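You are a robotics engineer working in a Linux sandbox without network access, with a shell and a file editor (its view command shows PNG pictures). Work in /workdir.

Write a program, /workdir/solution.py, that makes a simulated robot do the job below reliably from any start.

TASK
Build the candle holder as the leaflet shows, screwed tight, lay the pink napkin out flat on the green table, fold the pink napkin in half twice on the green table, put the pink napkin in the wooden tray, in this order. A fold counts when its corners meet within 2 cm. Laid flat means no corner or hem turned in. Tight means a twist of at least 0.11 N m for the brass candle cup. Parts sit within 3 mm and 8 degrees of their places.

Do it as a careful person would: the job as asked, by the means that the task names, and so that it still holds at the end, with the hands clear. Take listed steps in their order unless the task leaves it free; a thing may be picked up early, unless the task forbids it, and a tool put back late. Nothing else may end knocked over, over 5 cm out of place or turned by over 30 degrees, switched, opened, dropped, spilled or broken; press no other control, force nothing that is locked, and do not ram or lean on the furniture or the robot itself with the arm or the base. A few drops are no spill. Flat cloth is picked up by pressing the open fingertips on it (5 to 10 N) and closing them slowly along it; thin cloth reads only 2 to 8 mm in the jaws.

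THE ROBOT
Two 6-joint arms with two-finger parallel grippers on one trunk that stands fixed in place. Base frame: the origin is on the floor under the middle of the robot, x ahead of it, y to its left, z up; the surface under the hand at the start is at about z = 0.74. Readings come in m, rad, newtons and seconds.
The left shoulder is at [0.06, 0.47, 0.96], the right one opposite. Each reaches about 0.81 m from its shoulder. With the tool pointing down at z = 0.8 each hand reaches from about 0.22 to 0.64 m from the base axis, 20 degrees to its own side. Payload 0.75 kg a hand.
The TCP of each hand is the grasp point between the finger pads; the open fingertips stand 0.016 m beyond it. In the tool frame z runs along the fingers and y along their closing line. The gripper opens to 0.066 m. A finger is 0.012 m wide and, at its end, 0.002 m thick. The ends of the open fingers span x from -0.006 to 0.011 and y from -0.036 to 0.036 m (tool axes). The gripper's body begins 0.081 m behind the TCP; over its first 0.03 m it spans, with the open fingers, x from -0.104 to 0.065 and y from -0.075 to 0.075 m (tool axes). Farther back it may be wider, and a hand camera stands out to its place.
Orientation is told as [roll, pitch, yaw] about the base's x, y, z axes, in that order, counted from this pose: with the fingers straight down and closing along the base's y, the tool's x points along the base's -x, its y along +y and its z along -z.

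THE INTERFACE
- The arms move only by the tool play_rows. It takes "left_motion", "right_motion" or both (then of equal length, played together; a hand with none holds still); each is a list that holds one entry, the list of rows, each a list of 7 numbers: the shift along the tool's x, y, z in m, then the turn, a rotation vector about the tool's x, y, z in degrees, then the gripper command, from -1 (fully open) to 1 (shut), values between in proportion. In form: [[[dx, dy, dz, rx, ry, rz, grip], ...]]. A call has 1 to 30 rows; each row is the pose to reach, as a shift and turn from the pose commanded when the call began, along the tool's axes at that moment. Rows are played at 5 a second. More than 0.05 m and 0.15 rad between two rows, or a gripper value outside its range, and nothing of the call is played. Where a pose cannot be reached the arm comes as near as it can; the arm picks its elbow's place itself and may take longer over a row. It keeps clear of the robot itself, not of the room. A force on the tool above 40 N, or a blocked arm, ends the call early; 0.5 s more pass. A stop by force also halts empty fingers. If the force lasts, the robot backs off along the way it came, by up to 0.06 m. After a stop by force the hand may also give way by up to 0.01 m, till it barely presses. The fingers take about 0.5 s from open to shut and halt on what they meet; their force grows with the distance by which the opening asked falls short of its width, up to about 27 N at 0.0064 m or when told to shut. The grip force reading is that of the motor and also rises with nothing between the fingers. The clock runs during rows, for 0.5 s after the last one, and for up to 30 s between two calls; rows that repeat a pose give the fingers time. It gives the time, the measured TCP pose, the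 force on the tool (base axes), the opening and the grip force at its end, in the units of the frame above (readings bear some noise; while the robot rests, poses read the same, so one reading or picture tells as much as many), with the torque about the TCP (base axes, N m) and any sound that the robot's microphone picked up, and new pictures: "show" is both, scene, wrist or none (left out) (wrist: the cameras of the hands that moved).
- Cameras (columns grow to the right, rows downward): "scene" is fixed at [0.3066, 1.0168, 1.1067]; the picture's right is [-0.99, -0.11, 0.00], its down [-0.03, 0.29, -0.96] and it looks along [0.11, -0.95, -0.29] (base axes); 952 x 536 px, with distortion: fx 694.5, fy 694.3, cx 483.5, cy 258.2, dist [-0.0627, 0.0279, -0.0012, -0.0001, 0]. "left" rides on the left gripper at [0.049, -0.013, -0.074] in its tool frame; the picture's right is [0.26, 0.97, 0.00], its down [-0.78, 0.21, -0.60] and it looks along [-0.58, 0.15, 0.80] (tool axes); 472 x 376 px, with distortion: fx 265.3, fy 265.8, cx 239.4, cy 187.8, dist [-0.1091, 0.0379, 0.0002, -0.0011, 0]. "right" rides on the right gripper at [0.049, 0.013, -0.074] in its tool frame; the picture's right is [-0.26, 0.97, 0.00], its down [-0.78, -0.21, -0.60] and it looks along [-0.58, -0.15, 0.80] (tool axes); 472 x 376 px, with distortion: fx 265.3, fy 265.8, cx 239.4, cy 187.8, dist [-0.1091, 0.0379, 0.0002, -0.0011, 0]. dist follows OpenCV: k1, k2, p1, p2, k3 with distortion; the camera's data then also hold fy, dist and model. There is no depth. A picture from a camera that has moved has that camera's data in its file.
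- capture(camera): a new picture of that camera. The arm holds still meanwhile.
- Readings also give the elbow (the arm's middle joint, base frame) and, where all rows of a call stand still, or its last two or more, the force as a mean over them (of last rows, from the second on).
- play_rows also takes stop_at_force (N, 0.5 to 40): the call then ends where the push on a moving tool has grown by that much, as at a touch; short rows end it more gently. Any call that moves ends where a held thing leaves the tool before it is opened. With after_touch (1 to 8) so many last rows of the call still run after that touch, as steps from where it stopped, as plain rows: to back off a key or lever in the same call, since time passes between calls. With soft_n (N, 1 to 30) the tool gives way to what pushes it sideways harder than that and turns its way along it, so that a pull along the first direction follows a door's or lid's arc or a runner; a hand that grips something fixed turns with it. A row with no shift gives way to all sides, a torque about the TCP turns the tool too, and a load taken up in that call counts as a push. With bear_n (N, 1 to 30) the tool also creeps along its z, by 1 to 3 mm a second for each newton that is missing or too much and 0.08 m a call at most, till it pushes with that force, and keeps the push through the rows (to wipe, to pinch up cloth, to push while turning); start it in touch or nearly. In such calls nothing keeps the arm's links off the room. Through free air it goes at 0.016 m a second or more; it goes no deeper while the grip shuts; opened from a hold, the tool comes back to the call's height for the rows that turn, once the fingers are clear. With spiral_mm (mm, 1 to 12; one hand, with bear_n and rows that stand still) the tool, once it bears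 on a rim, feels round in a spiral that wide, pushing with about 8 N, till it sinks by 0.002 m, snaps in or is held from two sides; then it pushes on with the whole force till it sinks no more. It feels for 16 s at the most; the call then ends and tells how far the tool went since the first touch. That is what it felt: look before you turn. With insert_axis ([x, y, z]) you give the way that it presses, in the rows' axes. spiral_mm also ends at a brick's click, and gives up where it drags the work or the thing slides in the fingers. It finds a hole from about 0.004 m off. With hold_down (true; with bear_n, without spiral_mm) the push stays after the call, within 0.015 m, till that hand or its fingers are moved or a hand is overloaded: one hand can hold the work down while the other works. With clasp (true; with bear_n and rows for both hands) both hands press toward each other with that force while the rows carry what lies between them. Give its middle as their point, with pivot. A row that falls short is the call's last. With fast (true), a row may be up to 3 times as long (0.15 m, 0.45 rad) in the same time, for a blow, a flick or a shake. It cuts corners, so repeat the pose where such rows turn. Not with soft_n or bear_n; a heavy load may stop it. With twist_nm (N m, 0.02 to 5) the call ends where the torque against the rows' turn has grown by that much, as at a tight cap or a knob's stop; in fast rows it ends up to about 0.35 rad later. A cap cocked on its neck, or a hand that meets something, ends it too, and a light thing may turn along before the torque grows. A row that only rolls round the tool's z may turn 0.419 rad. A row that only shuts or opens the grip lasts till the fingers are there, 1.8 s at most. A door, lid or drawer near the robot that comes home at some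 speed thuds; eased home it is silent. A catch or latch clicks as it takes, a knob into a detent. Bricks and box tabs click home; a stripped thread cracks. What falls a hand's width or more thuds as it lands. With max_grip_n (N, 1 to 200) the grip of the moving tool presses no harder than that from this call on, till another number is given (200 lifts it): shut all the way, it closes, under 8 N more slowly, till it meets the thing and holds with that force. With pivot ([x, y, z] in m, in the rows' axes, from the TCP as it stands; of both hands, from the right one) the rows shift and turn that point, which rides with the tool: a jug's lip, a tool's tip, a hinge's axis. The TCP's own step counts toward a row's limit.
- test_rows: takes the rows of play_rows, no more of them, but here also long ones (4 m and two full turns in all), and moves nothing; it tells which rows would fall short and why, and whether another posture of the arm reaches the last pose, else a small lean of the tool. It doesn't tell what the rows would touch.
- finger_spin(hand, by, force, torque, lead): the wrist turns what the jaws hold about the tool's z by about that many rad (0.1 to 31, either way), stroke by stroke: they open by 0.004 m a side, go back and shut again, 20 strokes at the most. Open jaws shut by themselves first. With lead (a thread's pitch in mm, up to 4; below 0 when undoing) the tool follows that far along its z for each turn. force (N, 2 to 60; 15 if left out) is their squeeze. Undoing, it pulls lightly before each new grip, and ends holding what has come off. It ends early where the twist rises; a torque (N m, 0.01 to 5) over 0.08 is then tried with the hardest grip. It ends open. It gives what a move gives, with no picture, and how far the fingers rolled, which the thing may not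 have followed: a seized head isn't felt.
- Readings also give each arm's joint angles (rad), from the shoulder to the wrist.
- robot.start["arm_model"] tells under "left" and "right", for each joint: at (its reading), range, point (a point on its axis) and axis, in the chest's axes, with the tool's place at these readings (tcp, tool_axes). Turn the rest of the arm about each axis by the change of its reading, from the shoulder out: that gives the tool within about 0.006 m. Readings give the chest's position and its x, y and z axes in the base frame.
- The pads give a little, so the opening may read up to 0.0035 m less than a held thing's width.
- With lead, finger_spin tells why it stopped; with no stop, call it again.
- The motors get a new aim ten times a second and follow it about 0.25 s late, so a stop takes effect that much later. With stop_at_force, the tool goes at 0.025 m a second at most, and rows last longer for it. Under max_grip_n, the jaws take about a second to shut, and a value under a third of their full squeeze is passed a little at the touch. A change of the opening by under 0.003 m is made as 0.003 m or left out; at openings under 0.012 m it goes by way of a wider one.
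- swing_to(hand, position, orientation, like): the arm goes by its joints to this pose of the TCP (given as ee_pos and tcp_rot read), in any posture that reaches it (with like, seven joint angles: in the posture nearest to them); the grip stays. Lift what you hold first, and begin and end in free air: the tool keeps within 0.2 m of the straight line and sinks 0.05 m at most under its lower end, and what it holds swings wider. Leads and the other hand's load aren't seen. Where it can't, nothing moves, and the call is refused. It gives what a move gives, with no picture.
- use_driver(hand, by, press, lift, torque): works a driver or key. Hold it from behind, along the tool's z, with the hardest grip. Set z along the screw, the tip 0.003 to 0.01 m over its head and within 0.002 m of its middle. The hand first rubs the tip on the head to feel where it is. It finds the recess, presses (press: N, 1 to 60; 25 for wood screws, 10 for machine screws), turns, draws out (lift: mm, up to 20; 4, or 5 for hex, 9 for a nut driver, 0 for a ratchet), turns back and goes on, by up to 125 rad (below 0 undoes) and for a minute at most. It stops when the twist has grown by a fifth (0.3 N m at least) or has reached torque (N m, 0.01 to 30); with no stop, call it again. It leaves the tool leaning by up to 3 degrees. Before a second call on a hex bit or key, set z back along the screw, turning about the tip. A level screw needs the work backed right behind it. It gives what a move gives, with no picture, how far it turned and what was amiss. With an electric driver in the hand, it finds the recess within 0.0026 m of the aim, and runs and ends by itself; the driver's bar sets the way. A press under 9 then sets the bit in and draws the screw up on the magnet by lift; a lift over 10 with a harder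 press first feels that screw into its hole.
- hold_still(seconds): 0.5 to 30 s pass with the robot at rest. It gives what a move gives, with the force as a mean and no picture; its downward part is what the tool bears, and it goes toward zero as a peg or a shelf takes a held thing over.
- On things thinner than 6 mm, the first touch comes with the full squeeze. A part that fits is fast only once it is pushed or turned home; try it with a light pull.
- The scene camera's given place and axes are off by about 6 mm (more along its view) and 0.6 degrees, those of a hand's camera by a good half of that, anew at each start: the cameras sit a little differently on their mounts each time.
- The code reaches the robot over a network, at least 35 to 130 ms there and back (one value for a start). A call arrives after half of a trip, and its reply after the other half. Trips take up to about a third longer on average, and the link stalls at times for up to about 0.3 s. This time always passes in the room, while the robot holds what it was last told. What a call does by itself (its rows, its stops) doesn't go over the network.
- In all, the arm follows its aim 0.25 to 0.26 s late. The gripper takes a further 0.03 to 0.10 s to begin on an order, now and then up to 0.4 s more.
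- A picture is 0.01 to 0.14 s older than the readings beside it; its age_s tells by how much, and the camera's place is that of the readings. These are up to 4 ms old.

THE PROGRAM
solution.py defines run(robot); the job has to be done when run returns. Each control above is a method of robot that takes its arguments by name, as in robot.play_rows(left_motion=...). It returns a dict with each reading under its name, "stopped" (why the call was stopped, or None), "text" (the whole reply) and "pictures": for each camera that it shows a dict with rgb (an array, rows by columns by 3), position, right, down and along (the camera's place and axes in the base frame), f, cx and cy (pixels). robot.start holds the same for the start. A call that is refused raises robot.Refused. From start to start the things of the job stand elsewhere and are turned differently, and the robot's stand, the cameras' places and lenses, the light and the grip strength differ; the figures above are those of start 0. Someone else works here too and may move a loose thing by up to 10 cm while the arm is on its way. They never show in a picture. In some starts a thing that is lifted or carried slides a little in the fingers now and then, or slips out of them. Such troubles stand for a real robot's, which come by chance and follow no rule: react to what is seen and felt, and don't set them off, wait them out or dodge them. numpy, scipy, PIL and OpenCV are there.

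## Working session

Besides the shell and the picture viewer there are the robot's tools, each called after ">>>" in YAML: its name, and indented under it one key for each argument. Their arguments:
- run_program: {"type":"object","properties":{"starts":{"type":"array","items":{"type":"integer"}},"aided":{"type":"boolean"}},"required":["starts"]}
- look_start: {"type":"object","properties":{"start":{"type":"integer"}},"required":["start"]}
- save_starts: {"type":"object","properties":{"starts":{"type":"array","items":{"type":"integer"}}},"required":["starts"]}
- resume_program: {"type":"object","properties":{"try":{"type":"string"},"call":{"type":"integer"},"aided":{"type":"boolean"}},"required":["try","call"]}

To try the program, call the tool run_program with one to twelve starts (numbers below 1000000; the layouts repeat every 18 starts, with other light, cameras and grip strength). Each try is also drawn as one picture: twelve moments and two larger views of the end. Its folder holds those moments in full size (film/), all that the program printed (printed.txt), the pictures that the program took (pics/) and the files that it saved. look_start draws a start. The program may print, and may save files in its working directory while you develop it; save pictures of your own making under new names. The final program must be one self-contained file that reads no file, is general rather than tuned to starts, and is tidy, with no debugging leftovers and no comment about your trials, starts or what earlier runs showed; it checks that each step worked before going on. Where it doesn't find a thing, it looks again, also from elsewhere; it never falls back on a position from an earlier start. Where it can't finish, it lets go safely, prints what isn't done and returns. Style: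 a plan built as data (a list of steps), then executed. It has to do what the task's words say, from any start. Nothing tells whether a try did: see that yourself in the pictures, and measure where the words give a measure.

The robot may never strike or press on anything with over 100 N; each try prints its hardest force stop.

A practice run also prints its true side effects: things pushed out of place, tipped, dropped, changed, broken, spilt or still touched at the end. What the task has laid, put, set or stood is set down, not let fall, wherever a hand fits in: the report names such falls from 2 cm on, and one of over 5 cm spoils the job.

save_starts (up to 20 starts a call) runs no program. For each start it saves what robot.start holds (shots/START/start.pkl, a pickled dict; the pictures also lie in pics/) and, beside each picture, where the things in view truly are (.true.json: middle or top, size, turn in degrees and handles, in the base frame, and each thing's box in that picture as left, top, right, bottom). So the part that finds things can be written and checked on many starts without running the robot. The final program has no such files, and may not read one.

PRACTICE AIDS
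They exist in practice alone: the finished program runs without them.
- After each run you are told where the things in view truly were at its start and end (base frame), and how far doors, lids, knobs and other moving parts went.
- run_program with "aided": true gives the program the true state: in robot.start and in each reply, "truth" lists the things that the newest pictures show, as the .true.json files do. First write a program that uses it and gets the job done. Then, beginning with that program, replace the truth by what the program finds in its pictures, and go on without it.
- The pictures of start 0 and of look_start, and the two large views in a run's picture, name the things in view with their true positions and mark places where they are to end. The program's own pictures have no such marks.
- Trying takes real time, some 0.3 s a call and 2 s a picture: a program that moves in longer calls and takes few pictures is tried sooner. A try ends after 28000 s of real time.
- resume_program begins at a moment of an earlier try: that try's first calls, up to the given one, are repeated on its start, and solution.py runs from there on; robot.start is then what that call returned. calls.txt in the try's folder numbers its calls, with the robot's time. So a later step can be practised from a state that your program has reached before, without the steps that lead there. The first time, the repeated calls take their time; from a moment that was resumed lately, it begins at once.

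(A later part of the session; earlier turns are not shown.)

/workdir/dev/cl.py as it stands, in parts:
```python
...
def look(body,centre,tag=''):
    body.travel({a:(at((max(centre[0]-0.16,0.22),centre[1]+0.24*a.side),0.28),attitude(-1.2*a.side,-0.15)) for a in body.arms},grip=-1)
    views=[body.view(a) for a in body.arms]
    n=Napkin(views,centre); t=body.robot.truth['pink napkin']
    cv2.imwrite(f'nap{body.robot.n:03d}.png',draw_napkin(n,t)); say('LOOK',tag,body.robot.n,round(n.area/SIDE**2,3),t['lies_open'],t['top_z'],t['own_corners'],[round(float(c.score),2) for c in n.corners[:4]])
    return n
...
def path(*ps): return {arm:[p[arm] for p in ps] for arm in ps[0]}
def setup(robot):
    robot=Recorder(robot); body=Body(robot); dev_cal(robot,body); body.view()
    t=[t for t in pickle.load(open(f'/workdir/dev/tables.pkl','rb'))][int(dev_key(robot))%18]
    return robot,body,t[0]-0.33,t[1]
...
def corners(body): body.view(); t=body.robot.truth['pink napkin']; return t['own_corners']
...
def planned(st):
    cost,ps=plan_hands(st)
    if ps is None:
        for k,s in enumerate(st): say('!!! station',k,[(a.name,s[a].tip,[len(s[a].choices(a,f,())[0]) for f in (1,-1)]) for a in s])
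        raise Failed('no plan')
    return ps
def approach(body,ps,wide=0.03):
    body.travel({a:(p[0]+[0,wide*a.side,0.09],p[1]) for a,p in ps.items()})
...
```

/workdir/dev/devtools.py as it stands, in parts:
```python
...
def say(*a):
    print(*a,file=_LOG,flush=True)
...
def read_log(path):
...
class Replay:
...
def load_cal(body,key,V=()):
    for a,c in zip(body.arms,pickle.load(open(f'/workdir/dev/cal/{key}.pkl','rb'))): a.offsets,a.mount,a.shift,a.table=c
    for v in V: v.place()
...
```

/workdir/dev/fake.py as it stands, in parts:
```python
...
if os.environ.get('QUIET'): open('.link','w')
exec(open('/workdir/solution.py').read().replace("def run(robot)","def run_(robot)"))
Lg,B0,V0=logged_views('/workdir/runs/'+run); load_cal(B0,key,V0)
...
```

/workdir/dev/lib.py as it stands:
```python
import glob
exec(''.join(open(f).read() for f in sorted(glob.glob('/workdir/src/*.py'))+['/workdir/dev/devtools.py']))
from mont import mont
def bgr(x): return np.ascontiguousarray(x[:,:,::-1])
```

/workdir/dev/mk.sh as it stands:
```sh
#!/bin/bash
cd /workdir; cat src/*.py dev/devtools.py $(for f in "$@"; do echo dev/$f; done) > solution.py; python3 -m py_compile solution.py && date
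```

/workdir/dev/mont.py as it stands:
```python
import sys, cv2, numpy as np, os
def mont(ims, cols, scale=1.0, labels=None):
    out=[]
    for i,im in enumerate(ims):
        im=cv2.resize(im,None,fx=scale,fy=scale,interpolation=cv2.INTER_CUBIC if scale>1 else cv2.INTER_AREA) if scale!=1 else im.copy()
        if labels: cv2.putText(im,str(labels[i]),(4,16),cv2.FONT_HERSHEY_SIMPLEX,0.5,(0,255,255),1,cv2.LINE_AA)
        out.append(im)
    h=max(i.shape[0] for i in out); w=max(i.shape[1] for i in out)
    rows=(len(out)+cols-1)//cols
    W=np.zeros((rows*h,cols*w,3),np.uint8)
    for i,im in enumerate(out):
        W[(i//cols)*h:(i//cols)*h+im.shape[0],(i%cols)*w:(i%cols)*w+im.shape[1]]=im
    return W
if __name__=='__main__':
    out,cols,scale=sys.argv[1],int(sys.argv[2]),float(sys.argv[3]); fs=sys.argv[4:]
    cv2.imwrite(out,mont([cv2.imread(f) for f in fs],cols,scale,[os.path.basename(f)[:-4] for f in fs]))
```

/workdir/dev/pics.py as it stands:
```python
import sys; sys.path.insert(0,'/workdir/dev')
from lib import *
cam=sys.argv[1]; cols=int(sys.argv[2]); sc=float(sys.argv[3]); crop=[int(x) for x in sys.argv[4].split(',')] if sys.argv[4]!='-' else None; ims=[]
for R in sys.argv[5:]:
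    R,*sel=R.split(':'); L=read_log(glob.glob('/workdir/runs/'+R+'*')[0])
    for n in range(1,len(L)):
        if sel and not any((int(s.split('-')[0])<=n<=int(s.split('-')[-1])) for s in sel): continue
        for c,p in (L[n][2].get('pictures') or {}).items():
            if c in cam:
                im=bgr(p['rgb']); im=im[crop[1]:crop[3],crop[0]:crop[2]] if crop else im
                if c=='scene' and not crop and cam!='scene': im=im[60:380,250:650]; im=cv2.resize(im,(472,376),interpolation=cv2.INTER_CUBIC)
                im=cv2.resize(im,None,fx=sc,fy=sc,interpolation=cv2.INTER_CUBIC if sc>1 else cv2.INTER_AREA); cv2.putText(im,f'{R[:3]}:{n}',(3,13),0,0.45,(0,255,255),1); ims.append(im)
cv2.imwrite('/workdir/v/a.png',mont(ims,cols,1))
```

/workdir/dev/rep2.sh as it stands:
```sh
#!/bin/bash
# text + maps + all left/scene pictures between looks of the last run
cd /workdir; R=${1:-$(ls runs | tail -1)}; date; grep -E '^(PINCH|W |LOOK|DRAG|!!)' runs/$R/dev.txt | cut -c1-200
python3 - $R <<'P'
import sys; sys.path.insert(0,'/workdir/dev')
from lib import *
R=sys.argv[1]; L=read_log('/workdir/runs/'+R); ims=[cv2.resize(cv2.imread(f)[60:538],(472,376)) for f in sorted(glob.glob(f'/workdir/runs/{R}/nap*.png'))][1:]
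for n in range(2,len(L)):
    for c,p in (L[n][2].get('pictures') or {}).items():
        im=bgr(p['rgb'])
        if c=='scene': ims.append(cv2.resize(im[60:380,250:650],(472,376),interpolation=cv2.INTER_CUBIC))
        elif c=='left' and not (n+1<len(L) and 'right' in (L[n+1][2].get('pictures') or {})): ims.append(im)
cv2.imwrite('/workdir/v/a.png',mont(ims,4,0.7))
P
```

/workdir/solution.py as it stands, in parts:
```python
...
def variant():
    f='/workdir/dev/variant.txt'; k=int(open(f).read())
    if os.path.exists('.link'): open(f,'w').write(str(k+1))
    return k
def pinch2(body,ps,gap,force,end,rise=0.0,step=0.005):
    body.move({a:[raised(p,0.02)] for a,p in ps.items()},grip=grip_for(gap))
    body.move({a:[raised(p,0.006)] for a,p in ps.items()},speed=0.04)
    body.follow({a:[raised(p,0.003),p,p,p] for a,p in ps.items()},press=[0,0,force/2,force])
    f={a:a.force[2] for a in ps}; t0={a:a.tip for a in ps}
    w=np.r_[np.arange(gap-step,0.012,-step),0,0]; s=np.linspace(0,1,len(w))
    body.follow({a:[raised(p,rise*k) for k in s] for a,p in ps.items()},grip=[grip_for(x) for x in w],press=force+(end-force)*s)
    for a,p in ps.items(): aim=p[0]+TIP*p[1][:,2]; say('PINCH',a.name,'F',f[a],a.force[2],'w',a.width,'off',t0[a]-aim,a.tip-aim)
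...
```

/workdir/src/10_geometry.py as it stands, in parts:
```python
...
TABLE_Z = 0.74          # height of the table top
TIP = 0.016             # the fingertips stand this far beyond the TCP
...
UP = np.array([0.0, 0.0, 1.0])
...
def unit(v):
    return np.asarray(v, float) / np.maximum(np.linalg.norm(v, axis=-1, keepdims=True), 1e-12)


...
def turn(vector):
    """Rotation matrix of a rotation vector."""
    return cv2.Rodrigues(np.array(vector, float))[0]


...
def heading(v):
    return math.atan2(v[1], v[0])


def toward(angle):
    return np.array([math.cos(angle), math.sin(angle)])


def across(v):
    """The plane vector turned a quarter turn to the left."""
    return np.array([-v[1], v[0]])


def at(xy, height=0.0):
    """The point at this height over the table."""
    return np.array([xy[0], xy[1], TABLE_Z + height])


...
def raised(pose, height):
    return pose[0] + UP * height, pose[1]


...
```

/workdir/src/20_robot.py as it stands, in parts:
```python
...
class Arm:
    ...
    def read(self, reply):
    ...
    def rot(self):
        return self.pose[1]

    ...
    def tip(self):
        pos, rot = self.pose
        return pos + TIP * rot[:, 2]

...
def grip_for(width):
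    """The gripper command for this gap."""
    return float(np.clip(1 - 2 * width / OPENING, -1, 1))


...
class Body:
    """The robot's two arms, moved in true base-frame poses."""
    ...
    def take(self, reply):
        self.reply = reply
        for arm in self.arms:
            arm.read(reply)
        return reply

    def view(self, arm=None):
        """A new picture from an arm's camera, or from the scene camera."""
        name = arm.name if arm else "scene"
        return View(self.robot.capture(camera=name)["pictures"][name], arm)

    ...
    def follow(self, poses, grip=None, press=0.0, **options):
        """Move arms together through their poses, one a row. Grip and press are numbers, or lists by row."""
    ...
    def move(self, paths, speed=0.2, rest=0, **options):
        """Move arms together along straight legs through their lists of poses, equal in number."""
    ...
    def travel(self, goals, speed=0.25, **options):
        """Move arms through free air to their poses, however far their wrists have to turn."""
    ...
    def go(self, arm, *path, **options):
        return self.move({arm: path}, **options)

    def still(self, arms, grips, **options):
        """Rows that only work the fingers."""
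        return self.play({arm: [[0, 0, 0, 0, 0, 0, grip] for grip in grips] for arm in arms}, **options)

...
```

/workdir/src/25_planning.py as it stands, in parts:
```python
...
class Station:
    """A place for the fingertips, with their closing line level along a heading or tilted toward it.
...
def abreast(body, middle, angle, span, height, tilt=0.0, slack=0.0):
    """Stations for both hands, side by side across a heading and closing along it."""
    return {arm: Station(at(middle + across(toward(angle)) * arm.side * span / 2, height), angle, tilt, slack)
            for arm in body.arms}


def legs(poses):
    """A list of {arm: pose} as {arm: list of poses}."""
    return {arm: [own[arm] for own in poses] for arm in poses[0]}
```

View /workdir/v/a.png

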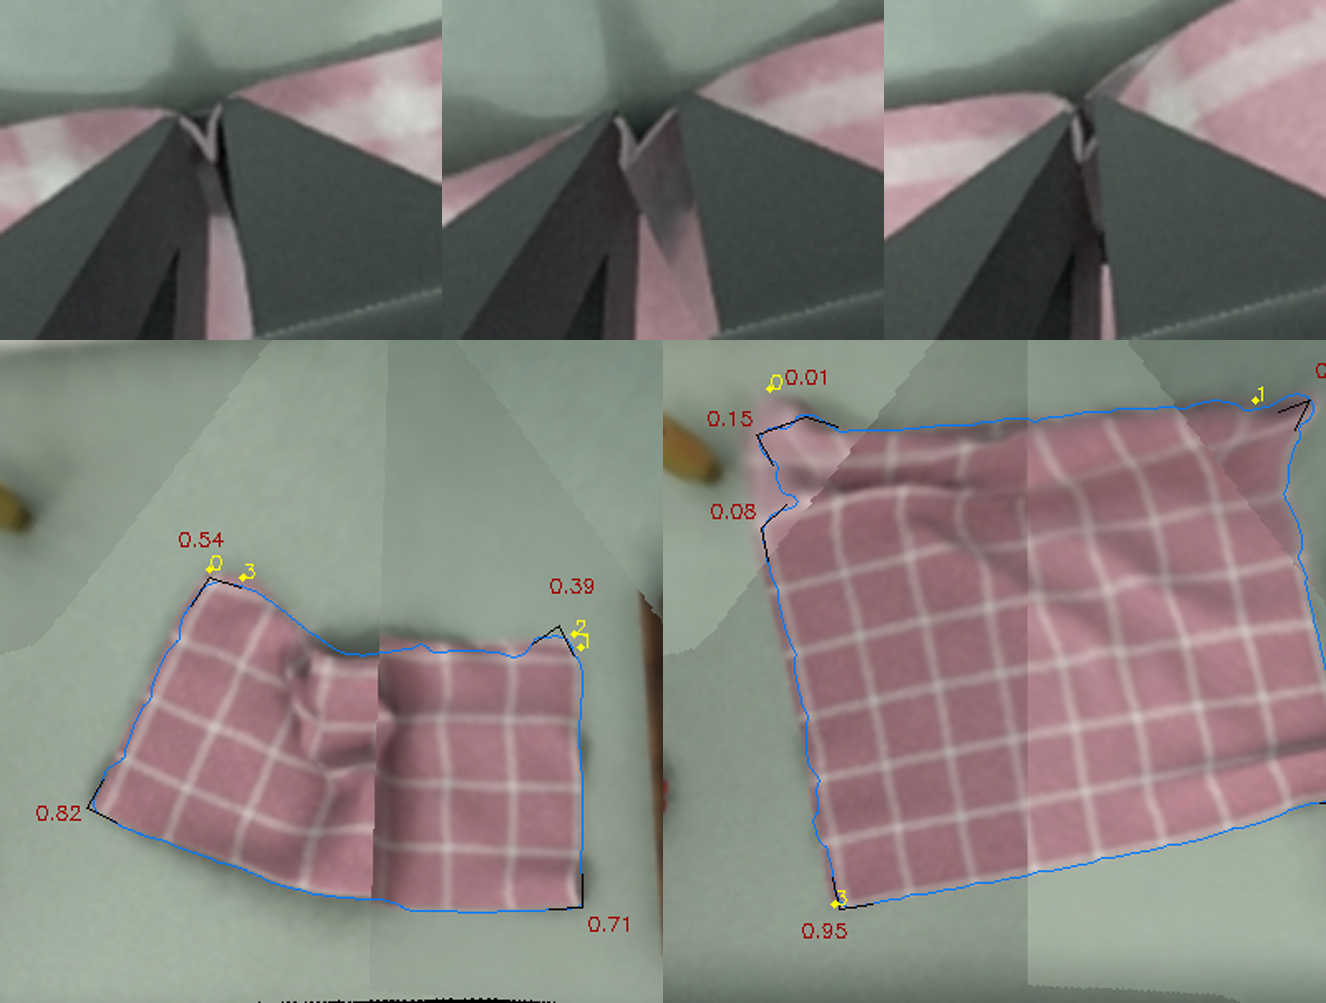

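```bash
cd /workdir; python3 - <<'P'
s=open('dev/x10.py').read(); s=s[:s.index('def run(robot)')]
open('dev/cl.py','a').write(s)
P
cat > dev/x10.py <<'E'
def run(robot):
    robot,body,front,y0=setup(robot); L,R=body.arms; v=variant()
    sets=[[(0.066,12,12,0.016),(0.066,7,7,0.016),(0.055,12,12,0.016)],[(0.045,20,20,0.016),(0.066,20,20,0.016),(0.066,12,12,0.03)]][v]
    for k,(gap,force,end,inset) in enumerate(sets):
        c=np.array(corners(body))[:,:2]; a,b=c[3],c[2]; s=unit(a-b); out=-across(s)
        if k==2: s=across(unit(np.array([0.479,-0.056])-np.array([0.322,-0.014]))); out=-across(s)
        xy=[a-s*0.067,b+s*0.067,np.array([0.479,-0.0545])][k]-out*inset; A=[L,R,R][k]
        if not os.path.exists('.link'): xy=np.array([[0.49,0.04],[0.44,-0.145],[0.46,-0.05]][k]); s=toward(1.32)
        p=planned([{A:Station(at(xy,0.001),heading(s))}])[0][A]
        body.travel({A:raised(p,0.07)}); pinch2(body,{A:p},gap,force,end); body.view(A)
        body.go(A,raised(p,0.02),speed=0.1,grip=1,rest=1); body.view(A); say('W',gap,force,end,inset,A.width,corners(body))
        body.go(A,raised(p,0.004),speed=0.08); body.still([A],[grip_for(x) for x in (0.015,0.03)]); body.go(A,raised(p,0.05),(p[0]+[0,0.15*A.side*(k==0),0.1],p[1]))
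E
echo 0 > dev/variant.txt; dev/mk.sh cl.py x10.py; python3 dev/fake.py 008_start11 38,39 | grep '!!!'
```

```text
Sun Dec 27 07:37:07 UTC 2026
```

>>> resume_program:
  try: "016_start11"
  call: 179
  aided: true

```text
start 11: the program ran to its end; ended at 333 s after 40 calls; force stops 0; side effects: none; picture: runs/020_start11/film.png
truly, at the start (base frame, m): birch foot middle [0.439, 0.361, 0.769], turned 174.0 degrees; teal leaf collar middle [0.303, 0.368, 0.746], turned 88.0 degrees; red berry ring middle [0.379, 0.206, 0.746], turned 72.0 degrees; brass drip dish middle [0.559, 0.246, 0.745], turned 171.0 degrees; short red candle middle [0.303, 0.463, 0.777], turned 33.0 degrees; brass candle cup middle [0.573, 0.148, 0.755], turned 120.0 degrees; pink napkin middle [0.395, 0.024, 0.756], its own corners [[0.436, 0.031, 0.741], [0.473, -0.026, 0.748], [0.392, -0.087, 0.741], [0.309, 0.135, 0.741]], 31% lying open; green table top [0.555, 0.0, 0.74], turned -90.0 degrees; wooden tray top [0.422, -0.355, 0.745], turned -86.0 degrees; wooden tray middle [0.422, -0.355, 0.754], turned -86.0 degrees
truly, at the end (base frame, m): birch foot middle [0.439, 0.361, 0.769], turned 174.0 degrees; teal leaf collar middle [0.303, 0.368, 0.746], turned 88.0 degrees; red berry ring middle [0.379, 0.206, 0.746], turned 72.0 degrees; brass drip dish middle [0.559, 0.246, 0.745], turned 171.0 degrees; short red candle middle [0.303, 0.463, 0.777], turned 33.0 degrees; brass candle cup middle [0.573, 0.149, 0.755], turned 120.0 degrees; pink napkin middle [0.426, -0.036, 0.743], its own corners [[0.547, 0.055, 0.741], [0.471, -0.182, 0.742], [0.472, -0.18, 0.741], [0.537, 0.088, 0.741]], 46% lying open; green table top [0.555, 0.0, 0.74],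 turned -90.0 degrees; wooden tray top [0.422, -0.355, 0.745], turned -86.0 degrees; candle holder leaflet middle [0.766, 0.185, 0.873], turned -84.0 degrees; wooden tray middle [0.422, -0.355, 0.754], turned -86.0 degrees
```

>>> resume_program:
  try: "016_start11"
  call: 179
  aided: true

```text
start 11: the program ran to its end; ended at 330 s after 40 calls; force stops 0; side effects: none; picture: runs/021_start11/film.png
truly, at the start (base frame, m): birch foot middle [0.439, 0.361, 0.769], turned 174.0 degrees; teal leaf collar middle [0.303, 0.368, 0.746], turned 88.0 degrees; red berry ring middle [0.379, 0.206, 0.746], turned 72.0 degrees; brass drip dish middle [0.559, 0.246, 0.745], turned 171.0 degrees; short red candle middle [0.303, 0.463, 0.777], turned 33.0 degrees; brass candle cup middle [0.573, 0.148, 0.755], turned 120.0 degrees; pink napkin middle [0.395, 0.024, 0.756], its own corners [[0.436, 0.031, 0.741], [0.473, -0.026, 0.748], [0.392, -0.087, 0.741], [0.309, 0.135, 0.741]], 31% lying open; green table top [0.555, 0.0, 0.74], turned -90.0 degrees; wooden tray top [0.422, -0.355, 0.745], turned -86.0 degrees; wooden tray middle [0.422, -0.355, 0.754], turned -86.0 degrees
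truly, at the end (base frame, m): birch foot middle [0.439, 0.361, 0.769], turned 174.0 degrees; teal leaf collar middle [0.303, 0.368, 0.746], turned 88.0 degrees; red berry ring middle [0.379, 0.206, 0.746], turned 72.0 degrees; brass drip dish middle [0.559, 0.246, 0.745], turned 171.0 degrees; short red candle middle [0.303, 0.463, 0.777], turned 33.0 degrees; brass candle cup middle [0.573, 0.149, 0.755], turned 120.0 degrees; pink napkin middle [0.411, -0.047, 0.743], its own corners [[0.525, 0.057, 0.747], [0.451, -0.2, 0.742], [0.444, -0.212, 0.741], [0.529, 0.064, 0.741]], 48% lying open; green table top [0.555, 0.0, 0.74], turned -90.0 degrees; wooden tray top [0.422, -0.355, 0.745], turned -86.0 degrees; candle holder leaflet middle [0.766, 0.185, 0.873], turned -84.0 degrees; wooden tray middle [0.422, -0.355, 0.754], turned -86.0 degrees
```

```bash
cd /workdir; grep -hE '^(PINCH|W |LOOK)' runs/020_start11/dev.txt runs/021_start11/dev.txt | cut -c1-200; python3 dev/pics.py left,right 4 1.5 125,110,345,260 020 021
```

```text
PINCH left F 20.9 14.11 w 0.0049 off [ 0.0003  0.0007 -0.0015] [-0.002  -0.0017 -0.001 ]
W 0.066 12 12 0.016 0.0027 [[0.509, 0.073, 0.742], [0.468, -0.179, 0.742], [0.466, -0.183, 0.741], [0.518, 0.097, 0.741]]
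PINCH right F 16.6 16.34 w 0.0163 off [ 0.0019 -0.0012  0.0017] [0.0034 0.0018 0.0024]
W 0.066 7 7 0.016 0.0027 [[0.536, 0.079, 0.741], [0.478, -0.138, 0.742], [0.482, -0.137, 0.741], [0.532, 0.106, 0.741]]
PINCH right F 28.1 29.6 w 0.0019 off [0.0019 0.0029 0.0014] [0.0042 0.0028 0.0014]
W 0.055 12 12 0.016 0.0015 [[0.549, 0.046, 0.741], [0.472, -0.178, 0.742], [0.475, -0.176, 0.741], [0.541, 0.08, 0.741]]
PINCH left F 28.1 23.07 w 0.0065 off [-0.0005  0.0009 -0.0016] [-0.0003  0.0015 -0.0015]
W 0.045 20 20 0.016 0.0019 [[0.512, 0.081, 0.753], [0.453, -0.194, 0.743], [0.446, -0.203, 0.741], [0.521, 0.105, 0.741]]
PINCH right F 27.7 28.54 w 0.0509 off [ 0.0017 -0.0008  0.0016] [0.002  0.0011 0.002 ]
W 0.066 20 20 0.016 0.0 [[0.525, 0.075, 0.747], [0.461, -0.179, 0.742], [0.453, -0.196, 0.741], [0.529, 0.094, 0.741]]
PINCH right F 24.9 24.02 w 0.008 off [0.0029 0.0024 0.0014] [0.0047 0.0048 0.0015]
W 0.066 12 12 0.03 0.0027 [[0.526, 0.034, 0.746], [0.45, -0.2, 0.743], [0.445, -0.211, 0.741], [0.528, 0.042, 0.741]]
```

View /workdir/v/a.png

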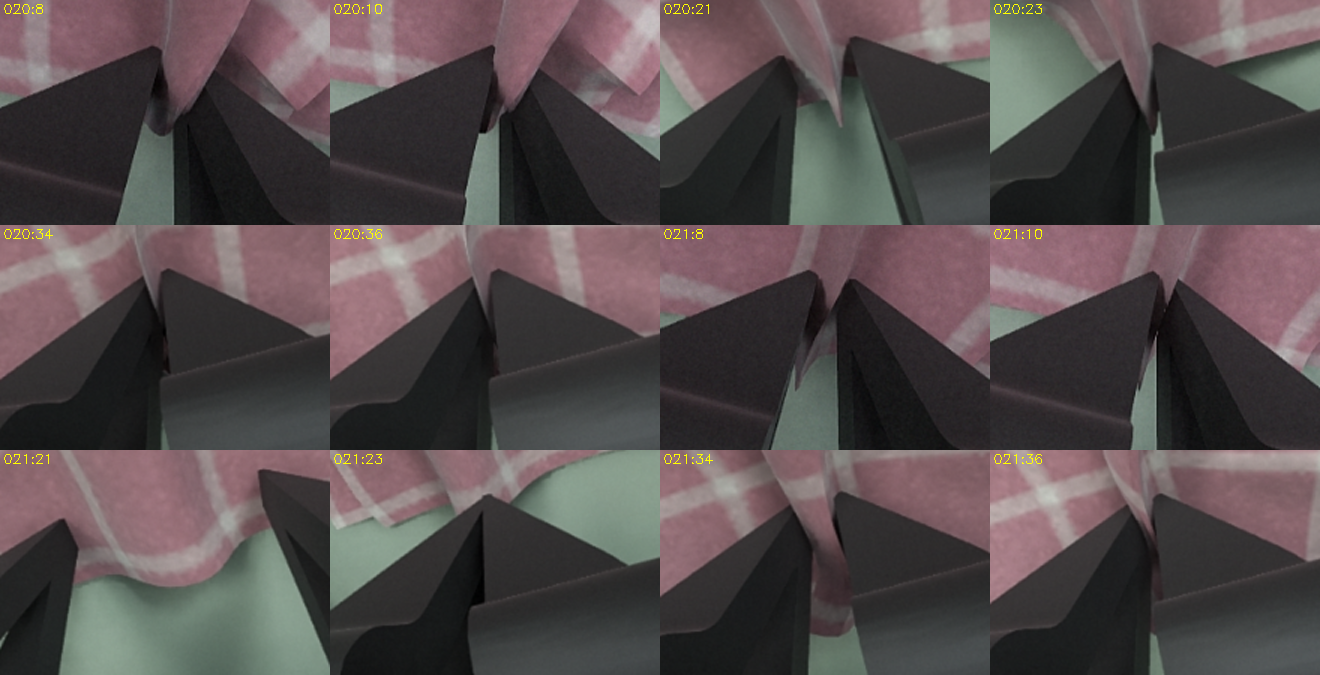

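```bash
cd /workdir; cat >> dev/cl.py <<'E'
def pinch3(body,ps,gap=0.066,force=9,step=0.005):
    body.move({a:[raised(p,0.02)] for a,p in ps.items()},grip=grip_for(gap))
    body.move({a:[raised(p,0.006)] for a,p in ps.items()},speed=0.04)
    w=np.r_[gap,gap,gap,gap,np.arange(gap-step,0.012,-step),0]; n=len(w)
    body.follow({a:[raised(p,0.003)]+[p]*(n-1) for a,p in ps.items()},grip=[grip_for(x) for x in w],press=[0,0,force/2]+[force]*(n-3))
    w0={a:a.width for a in ps}
    body.follow({a:[p,p,p,raised(p,0.002)] for a,p in ps.items()},grip=1,press=[force/2,force/4,0,0])
    for a,p in ps.items(): aim=p[0]+TIP*p[1][:,2]; say('PINCH',a.name,'w',w0[a],a.width,'off',a.tip-aim)
def fold3(body,c,a0,sep,e,a1,tl,slack,gap=0.066,force=9,run=0.13,tail=0.08):
    A=lambda *a:abreast(body,*a); nn=toward(a1); hang=0.16-gap/2+0.002
    st=[A(c,a0,sep,0.001),A(c,a0,sep,hang+0.04,0,0.9),A(e+nn*(run+tail),a1,sep,hang+0.03,0,0.9),A(e+nn*(run+tail-0.01),a1,sep,hang+0.012,0,0.9),A(e+nn*tail,a1,sep,hang-0.035,tl/2,0.9),A(e,a1,sep,0.012,tl,slack)]
    ps=planned(st)
    approach(body,ps[0],0.08)
    pinch3(body,ps[0],gap,force)
    body.move(legs([{a:raised(p,0.03) for a,p in ps[0].items()}]+ps[1:3]),speed=0.12,grip=1,rest=3); say('W',body.left.width,body.right.width,corners(body))
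    body.move(legs(ps[3:5]),speed=0.12); say('W',corners(body))
    body.move(legs(ps[5:]),speed=0.12); say('W',corners(body))
    body.still(body.arms,[0.4,0]); body.move({a:[(a.pos+np.r_[-nn*0.015,0.07],a.rot)] for a in body.arms},speed=0.1)
    body.travel({a:(a.pos+[0,0.08*a.side,0.04],a.rot) for a in body.arms})
E
cat > dev/x8.py <<'E'
def run(robot):
    robot,body,front,y0=setup(robot); L,R=body.arms
    c,u,sep=np.array([0.40,-0.034]),unit([0.2708,0.9626]),0.128
    fold3(body,c,heading(u),sep,c-u*0.10,heading(u),0.4,0.9)
    n=look(body,c,'fold2'); body.view()
E
dev/mk.sh cl.py x8.py; python3 dev/fake.py 008_start11 38,39 | grep '!!!'
```

```text
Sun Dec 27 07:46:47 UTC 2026
```

>>> resume_program:
  try: "016_start11"
  call: 179
  aided: true

```text
start 11: the program ran to its end; ended at 313 s after 19 calls; force stops 0; side effects: none; picture: runs/022_start11/film.png
truly, at the start (base frame, m): birch foot middle [0.439, 0.361, 0.769], turned 174.0 degrees; teal leaf collar middle [0.303, 0.368, 0.746], turned 88.0 degrees; red berry ring middle [0.379, 0.206, 0.746], turned 72.0 degrees; brass drip dish middle [0.559, 0.246, 0.745], turned 171.0 degrees; short red candle middle [0.303, 0.463, 0.777], turned 33.0 degrees; brass candle cup middle [0.573, 0.148, 0.755], turned 120.0 degrees; pink napkin middle [0.395, 0.024, 0.756], its own corners [[0.436, 0.031, 0.741], [0.473, -0.026, 0.748], [0.392, -0.087, 0.741], [0.309, 0.135, 0.741]], 31% lying open; green table top [0.555, 0.0, 0.74], turned -90.0 degrees; wooden tray top [0.422, -0.355, 0.745], turned -86.0 degrees; wooden tray middle [0.422, -0.355, 0.754], turned -86.0 degrees
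truly, at the end (base frame, m): birch foot middle [0.439, 0.361, 0.769], turned 174.0 degrees; teal leaf collar middle [0.303, 0.368, 0.746], turned 88.0 degrees; red berry ring middle [0.379, 0.206, 0.746], turned 72.0 degrees; brass drip dish middle [0.559, 0.246, 0.745], turned 171.0 degrees; short red candle middle [0.303, 0.463, 0.777], turned 33.0 degrees; brass candle cup middle [0.573, 0.149, 0.755], turned 120.0 degrees; pink napkin middle [0.391, -0.077, 0.743], its own corners [[0.481, -0.031, 0.747], [0.489, -0.042, 0.741], [0.486, -0.015, 0.741], [0.48, -0.01, 0.741]], 27% lying open; green table top [0.555, 0.0, 0.74], turned -90.0 degrees; wooden tray top [0.422, -0.355, 0.745], turned -86.0 degrees; wooden tray middle [0.422, -0.355, 0.754], turned -86.0 degrees; twine roll middle [0.385, -0.6, 0.759], turned -90.0 degrees
```

```bash
cd /workdir; sed -i 's/\[1:\]$/[(1 if len(sys.argv)>2 else 0):]/' dev/rep2.sh; dev/rep2.sh
```

```text
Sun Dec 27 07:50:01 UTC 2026
PINCH left w 0.008 0.0076 off [ 0.0005 -0.0011 -0.0002]
PINCH right w 0.0099 0.003 off [-0.0008  0.0009  0.0024]
W 0.0072 0.003 [[0.506, 0.056, 0.765], [0.503, 0.022, 0.762], [0.494, 0.024, 0.741], [0.483, 0.032, 0.741]]
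W [[0.489, -0.001, 0.745], [0.495, -0.011, 0.741], [0.493, 0.017, 0.741], [0.489, 0.021, 0.741]]
W [[0.48, -0.031, 0.747], [0.488, -0.043, 0.741], [0.486, -0.015, 0.741], [0.48, -0.01, 0.741]]
LOOK fold2 18 0.254 0.27 0.765 [[0.481, -0.031, 0.747], [0.489, -0.042, 0.741], [0.486, -0.015, 0.741], [0.48, -0.01, 0.741]] [0.52, 0.46, 0.42, 0.1]
```

View /workdir/v/a.png

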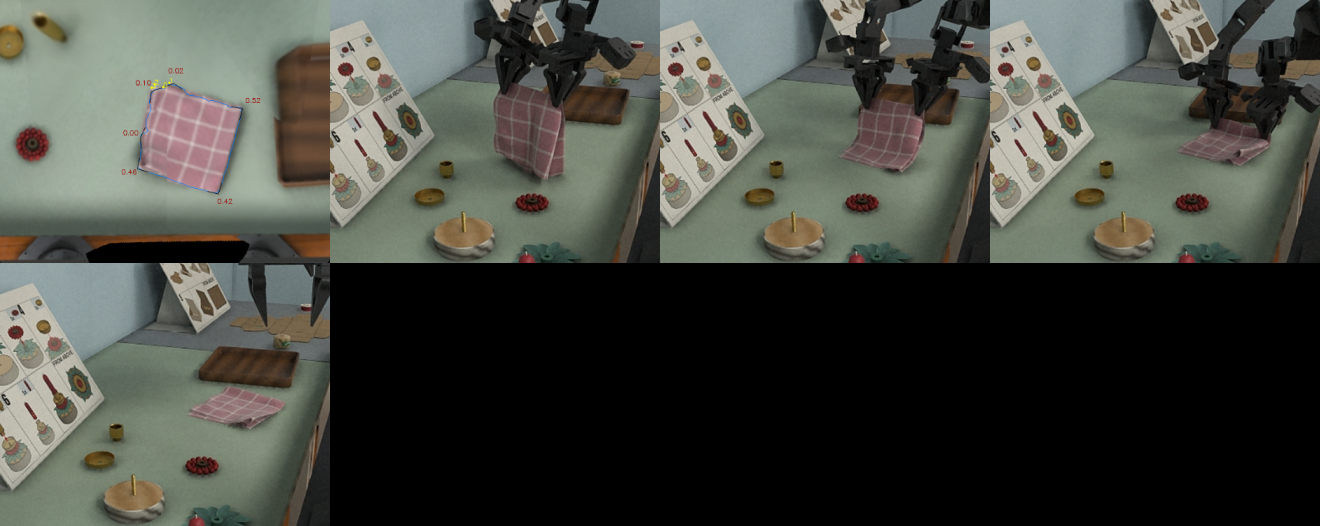

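```bash
cd /workdir; cat > dev/x10.py <<'E'
def run(robot):
    robot,body,front,y0=setup(robot); L,R=body.arms; v=variant(); A=R
    s=unit([0.2708,0.9626]); out=-across(s); xy=np.array([0.479,-0.0545])-out*0.016
    P=lambda t:planned([{A:Station(at(xy,0.001),heading(s),math.radians(t))}])[0][A]
    body.travel({A:raised(P(0),0.04)},grip=-1); body.go(A,raised(P(0),0.006),speed=0.05)
    if v==0:
        for t in (-2,-1,-0.5,0,0.5,1,2):
            p=P(t); body.follow({A:[raised(p,0.006),raised(p,0.003),p,p,p]},press=[0,0,4,9,9])
            say('W tilt',t,round(math.degrees(math.asin(A.rot[2,1]*np.sign(A.rot[:2,1]@s))),2),round((A.tip[2]-TABLE_Z)*1000,2),A.force,A.torque)
            body.follow({A:[p,raised(p,0.006)]})
    force=[9,14][v]; p=P(0); body.follow({A:[raised(p,0.003),p,p,p]},press=[0,force/2,force,force]); c0=np.array(corners(body))[:,:2]
    for w in (0.056,0.046,0.036,0.026,0.016,0.0):
        body.still([A],[grip_for(w+0.005),grip_for(w)]); c=np.array(corners(body))[:,:2]
        say('W close',w,A.width,'top',((c-c0)@s*1000)[[0,1]].round(),'low',((c-c0)@s*1000)[[3,2]].round(),((A.tip-at(xy))*1000).round(1))
    body.view(A); body.follow({A:[p,p,p,raised(p,0.002)]},grip=1,press=[force/2,force/4,0,0]); c=np.array(corners(body))[:,:2]
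    say('W relief',A.width,'top',((c-c0)@s*1000)[[0,1]].round(),'low',((c-c0)@s*1000)[[3,2]].round())
    body.go(A,raised(p,0.015),speed=0.05,rest=1); c=np.array(corners(body))[:,:2]; body.view(A)
    say('W lift',A.width,'top',((c-c0)@s*1000)[[0,1]].round(),'low',((c-c0)@s*1000)[[3,2]].round())
E
echo 0 > dev/variant.txt; dev/mk.sh cl.py x10.py; python3 dev/fake.py 008_start11 38,39 | grep '!!!'; python3 dev/pics.py scene 3 3 400,100,560,300 022:9-15
```

```text
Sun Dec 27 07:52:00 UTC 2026
```

>>> resume_program:
  try: "016_start11"
  call: 179
  aided: true

```text
start 11: the program ran to its end; ended at 319 s after 37 calls; force stops 0; side effects: napkin is still touched; picture: runs/023_start11/film.png
truly, at the start (base frame, m): birch foot middle [0.439, 0.361, 0.769], turned 174.0 degrees; teal leaf collar middle [0.303, 0.368, 0.746], turned 88.0 degrees; red berry ring middle [0.379, 0.206, 0.746], turned 72.0 degrees; brass drip dish middle [0.559, 0.246, 0.745], turned 171.0 degrees; short red candle middle [0.303, 0.463, 0.777], turned 33.0 degrees; brass candle cup middle [0.573, 0.148, 0.755], turned 120.0 degrees; pink napkin middle [0.395, 0.024, 0.756], its own corners [[0.436, 0.031, 0.741], [0.473, -0.026, 0.748], [0.392, -0.087, 0.741], [0.309, 0.135, 0.741]], 31% lying open; green table top [0.555, 0.0, 0.74], turned -90.0 degrees; wooden tray top [0.422, -0.355, 0.745], turned -86.0 degrees; wooden tray middle [0.422, -0.355, 0.754], turned -86.0 degrees
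truly, at the end (base frame, m): birch foot middle [0.439, 0.361, 0.769], turned 174.0 degrees; teal leaf collar middle [0.303, 0.368, 0.746], turned 88.0 degrees; red berry ring middle [0.379, 0.206, 0.746], turned 72.0 degrees; brass drip dish middle [0.559, 0.246, 0.745], turned 171.0 degrees; short red candle middle [0.303, 0.463, 0.777], turned 33.0 degrees; brass candle cup middle [0.573, 0.149, 0.755], turned 120.0 degrees; pink napkin middle [0.421, -0.039, 0.744], its own corners [[0.54, 0.056, 0.745], [0.465, -0.187, 0.743], [0.461, -0.194, 0.741], [0.541, 0.071, 0.741]], 47% lying open; green table top [0.555, 0.0, 0.74], turned -90.0 degrees; wooden tray top [0.422, -0.355, 0.745], turned -86.0 degrees; wooden tray middle [0.422, -0.355, 0.754], turned -86.0 degrees; candle holder leaflet middle [0.766, 0.185, 0.873], turned -84.0 degrees
```

>>> resume_program:
  try: "016_start11"
  call: 179
  aided: true

```text
start 11: the program ran to its end; ended at 303 s after 23 calls; force stops 0; side effects: napkin is still touched; picture: runs/024_start11/film.png
truly, at the start (base frame, m): birch foot middle [0.439, 0.361, 0.769], turned 174.0 degrees; teal leaf collar middle [0.303, 0.368, 0.746], turned 88.0 degrees; red berry ring middle [0.379, 0.206, 0.746], turned 72.0 degrees; brass drip dish middle [0.559, 0.246, 0.745], turned 171.0 degrees; short red candle middle [0.303, 0.463, 0.777], turned 33.0 degrees; brass candle cup middle [0.573, 0.148, 0.755], turned 120.0 degrees; pink napkin middle [0.395, 0.024, 0.756], its own corners [[0.436, 0.031, 0.741], [0.473, -0.026, 0.748], [0.392, -0.087, 0.741], [0.309, 0.135, 0.741]], 31% lying open; green table top [0.555, 0.0, 0.74], turned -90.0 degrees; wooden tray top [0.422, -0.355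, 0.745], turned -86.0 degrees; wooden tray middle [0.422, -0.355, 0.754], turned -86.0 degrees
truly, at the end (base frame, m): birch foot middle [0.439, 0.361, 0.769], turned 174.0 degrees; teal leaf collar middle [0.303, 0.368, 0.746], turned 88.0 degrees; red berry ring middle [0.379, 0.206, 0.746], turned 72.0 degrees; brass drip dish middle [0.559, 0.246, 0.745], turned 171.0 degrees; short red candle middle [0.303, 0.463, 0.777], turned 33.0 degrees; brass candle cup middle [0.573, 0.149, 0.755], turned 120.0 degrees; pink napkin middle [0.418, -0.038, 0.745], its own corners [[0.534, 0.048, 0.744], [0.472, -0.179, 0.743], [0.469, -0.186, 0.741], [0.531, 0.076, 0.741]], 45% lying open; green table top [0.555, 0.0, 0.74], turned -90.0 degrees; wooden tray top [0.422, -0.355, 0.745], turned -86.0 degrees; wooden tray middle [0.422, -0.355, 0.754], turned -86.0 degrees; candle holder leaflet middle [0.766, 0.185, 0.873], turned -84.0 degrees
```

```bash
cd /workdir; grep -hE '^(PINCH|W |LOOK)' runs/023_start11/dev.txt runs/024_start11/dev.txt | cut -c1-200
```

```text
W tilt -2 -1.33 4.53 [ 0.7 -1.5 17.1] [0.49 0.13 0.09]
W tilt -1 -0.67 3.05 [-1.7 -0.8 16.4] [ 0.44 -0.17  0.03]
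W tilt -0.5 -0.55 2.94 [-3.5 -1.2 18.2] [0.43 0.   0.04]
W tilt 0 -0.21 2.84 [-0.4  0.  17.7] [ 0.1  -0.05  0.02]
W tilt 0.5 0.37 2.93 [-3.1 -2.4 16.4] [-0.46 -0.03 -0.06]
W tilt 1 0.71 3.33 [-6.8 -7.7 16.4] [-0.52 -0.08  0.06]
W tilt 2 2.03 4.03 [-4.4 -4.5 16.9] [-0.55  0.   -0.11]
W close 0.056 0.0551 top [-1.  6.] low [-2.  9.] [4.4 0.1 2.9]
W close 0.046 0.0452 top [-6. 10.] low [-8. 12.] [ 4.  -0.3  2.8]
W close 0.036 0.035 top [-14.  19.] low [-16.  20.] [4.5 0.8 3. ]
W close 0.026 0.0247 top [-18.  25.] low [-20.  25.] [4.4 0.9 2.9]
W close 0.016 0.0217 top [-23.  27.] low [-21.  27.] [4.5 1.2 3.2]
W close 0.0 0.0103 top [-24.  30.] low [-21.  29.] [4.5 0.2 3.4]
W relief 0.0103 top [-23.  29.] low [-20.  29.]
W lift 0.0103 top [-23.  29.] low [-19.  29.]
W close 0.056 0.0559 top [-3.  8.] low [-6.  8.] [4.2 2.2 2.9]
W close 0.046 0.0452 top [-8. 15.] low [-12.  15.] [3.8 2.1 2.7]
W close 0.036 0.0357 top [-14.  22.] low [-18.  21.] [3.6 2.9 2.8]
W close 0.026 0.0255 top [-20.  29.] low [-20.  29.] [3.5 2.4 2.8]
W close 0.016 0.0141 top [-26.  31.] low [-20.  30.] [3.5 2.1 2.9]
W close 0.0 0.0087 top [-27.  31.] low [-20.  30.] [3.7 1.7 3.3]
W relief 0.003 top [-28.  36.] low [-18.  34.]
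W lift 0.003 top [-37.  36.] low [-24.  35.]
```

View /workdir/v/a.png

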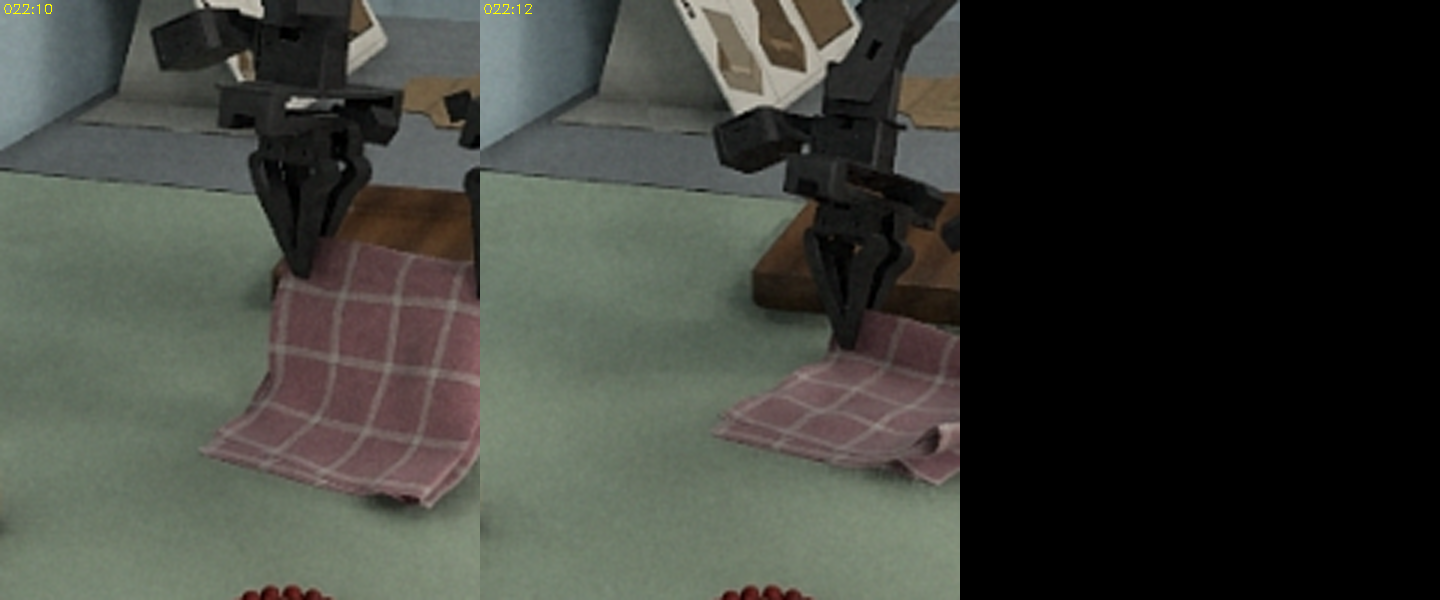

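```bash
cd /workdir; python3 - <<'P'
import sys; sys.path.insert(0,'/workdir/dev')
from lib import *
for R in ('023','022','020','021','019','016'):
    L=read_log(glob.glob('/workdir/runs/'+R+'*')[0]); body=Body(Replay(L[0][2])); load_cal(body,11); out=[]
    for n,(name,kw,r) in enumerate(L):
        if name!='play_rows': continue
        body.take(r)
        for a in body.arms:
            if a.name+'_motion' in kw and a.tip[2]<0.752 and a.width>0.03:
                ax=a.rot[:,0]*[1,1,0]; ax=unit(np.cross(a.rot[:,1],UP))
                out.append(f"{n}{a.name[0]} h{(a.tip[2]-TABLE_Z)*1000:.1f} t{math.degrees(math.asin(a.rot[2,1])):.2f} T{a.torque@ax:.2f} F{a.force[2]:.0f}")
    print(R,' | '.join(out[:22]))
P
```

```text
023 3r h11.5 t0.82 T-0.03 F3 | 4r h4.5 t-1.33 T0.43 F17 | 5r h5.6 t-2.36 T0.05 F0 | 6r h3.0 t-0.67 T0.47 F16 | 7r h3.5 t-1.01 T0.29 F0 | 8r h2.9 t-0.55 T0.41 F18 | 9r h3.4 t-0.55 T0.20 F-0 | 10r h2.8 t-0.21 T0.11 F18 | 11r h3.3 t-0.21 T0.10 F-2 | 12r h2.9 t0.37 T-0.43 F16 | 13r h3.7 t0.31 T0.02 F-2 | 14r h3.3 t0.71 T-0.48 F16 | 15r h4.1 t0.99 T0.02 F-1 | 16r h4.0 t2.03 T-0.53 F17 | 17r h7.4 t2.03 T0.05 F1 | 18r h2.9 t0.25 T-0.67 F18 | 20r h2.9 t0.42 T-0.62 F18 | 22r h2.8 t0.31 T-0.25 F18 | 24r h3.0 t0.42 T-0.21 F17
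022 4l h5.2 t0.23 T-0.05 F4 | 4r h7.5 t0.14 T-0.05 F3
020 5l h6.4 t-0.11 T-0.05 F2 | 6l h-0.2 t0.12 T-0.04 F21 | 18r h3.8 t0.02 T-0.11 F3 | 19r h2.7 t0.13 T-0.33 F17 | 31r h2.9 t-0.38 T0.06 F10 | 32r h2.4 t-0.21 T0.36 F28
021 5l h6.5 t-0.13 T-0.01 F2 | 6l h-0.3 t0.13 T0.05 F28 | 18r h4.6 t0.13 T-0.00 F2 | 19r h2.6 t-0.09 T0.18 F28 | 20r h3.0 t0.19 T-0.20 F29 | 31r h8.8 t0.42 T-0.08 F2 | 32r h2.4 t-0.09 T0.07 F25
019 5r h3.2 t0.09 T0.01 F5 | 6r h3.0 t-0.02 T0.24 F12 | 13r h10.2 t-0.94 T0.11 F-0 | 19r h5.8 t-0.42 T0.13 F2 | 31r h8.3 t-0.54 T-0.00 F4 | 32r h2.4 t0.09 T0.37 F13
016 26l h5.7 t0.37 T-0.01 F2 | 26r h3.0 t0.61 T-0.01 F3 | 27l h-1.0 t-0.13 T-0.05 F8 | 27r h2.2 t-0.13 T0.03 F14 | 40l h8.7 t-0.06 T0.08 F4 | 40r h6.0 t-0.09 T-0.09 F2 | 41l h4.1 t-0.66 T0.33 F11 | 41r h3.1 t0.65 T-0.45 F14 | 46r h9.8 t22.80 T0.09 F-5
```

```bash
cd /workdir; cat >> dev/cl.py <<'E'
def pinch3(body,ps,gap=0.066,force=10,step=0.005,watch=True):
    ps=dict(ps)
    body.move({a:[raised(p,0.02)] for a,p in ps.items()},grip=grip_for(gap))
    body.move({a:[raised(p,0.007)] for a,p in ps.items()},speed=0.04)
    body.follow({a:[raised(p,0.003),p,p,p] for a,p in ps.items()},press=[0,0,force/2,force])
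    for k in range(4):
        off={}
        for a,p in ps.items():
            ax=unit(np.cross(p[1][:,1],UP)); T=a.torque@ax; say('PINCH level',a.name,round(T,2),round(math.degrees(math.asin(a.rot[2,1])),2),a.force)
            if abs(T)>0.2:
                sw=turn(ax*np.clip(T,-0.45,0.45)*0.015); tip=p[0]+TIP*p[1][:,2]; ps[a]=off[a]=(tip+sw@(p[0]-tip),sw@p[1])
        if not off or k==3: break
        body.follow({a:[p] for a,p in off.items()},press=force)
    if watch: say('W before',corners(body))
    body.still(ps,[grip_for(x) for x in np.r_[np.arange(gap-step,0.012,-step),0]])
    w0={a:a.width for a in ps}
    if watch: say('W closed',corners(body))
    body.follow({a:[p,p,p,raised(p,0.002)] for a,p in ps.items()},grip=1,press=[force/2,force/4,0,0])
    for a,p in ps.items(): aim=p[0]+TIP*p[1][:,2]; say('PINCH',a.name,'w',w0[a],a.width,'off',a.tip-aim)
    if watch:
        say('W relief',corners(body)); body.move({a:[raised(p,0.02)] for a,p in ps.items()},speed=0.05); say('W up',corners(body),[a.width for a in ps])
        for a in ps: body.view(a)
E
sed -i 's/def fold3(body,c,a0,sep,e,a1,tl,slack,gap=0.066,force=9/def fold3(body,c,a0,sep,e,a1,tl,slack,gap=0.066,force=10/' dev/cl.py
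dev/mk.sh cl.py x8.py; python3 dev/fake.py 008_start11 38,39 | grep '!!!'
```

```text
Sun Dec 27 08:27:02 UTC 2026
```

>>> resume_program:
  try: "016_start11"
  call: 179
  aided: true

```text
start 11: the program ran to its end; ended at 322 s after 30 calls; force stops 0; side effects: none; picture: runs/025_start11/film.png
truly, at the start (base frame, m): birch foot middle [0.439, 0.361, 0.769], turned 174.0 degrees; teal leaf collar middle [0.303, 0.368, 0.746], turned 88.0 degrees; red berry ring middle [0.379, 0.206, 0.746], turned 72.0 degrees; brass drip dish middle [0.559, 0.246, 0.745], turned 171.0 degrees; short red candle middle [0.303, 0.463, 0.777], turned 33.0 degrees; brass candle cup middle [0.573, 0.148, 0.755], turned 120.0 degrees; pink napkin middle [0.395, 0.024, 0.756], its own corners [[0.436, 0.031, 0.741], [0.473, -0.026, 0.748], [0.392, -0.087, 0.741], [0.309, 0.135, 0.741]], 31% lying open; green table top [0.555, 0.0, 0.74], turned -90.0 degrees; wooden tray top [0.422, -0.355, 0.745], turned -86.0 degrees; wooden tray middle [0.422, -0.355, 0.754], turned -86.0 degrees
truly, at the end (base frame, m): birch foot middle [0.439, 0.361, 0.769], turned 174.0 degrees; teal leaf collar middle [0.303, 0.368, 0.746], turned 88.0 degrees; red berry ring middle [0.379, 0.206, 0.746], turned 72.0 degrees; brass drip dish middle [0.559, 0.246, 0.745], turned 171.0 degrees; short red candle middle [0.303, 0.463, 0.777], turned 33.0 degrees; brass candle cup middle [0.573, 0.149, 0.755], turned 120.0 degrees; pink napkin middle [0.392, -0.08, 0.743], its own corners [[0.48, -0.029, 0.746], [0.487, -0.044, 0.741], [0.487, -0.019, 0.741], [0.477, -0.007, 0.741]], 27% lying open; green table top [0.555, 0.0, 0.74], turned -90.0 degrees; wooden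 tray top [0.422, -0.355, 0.745], turned -86.0 degrees; wooden tray middle [0.422, -0.355, 0.754], turned -86.0 degrees; twine roll middle [0.385, -0.6, 0.759], turned -90.0 degrees
```

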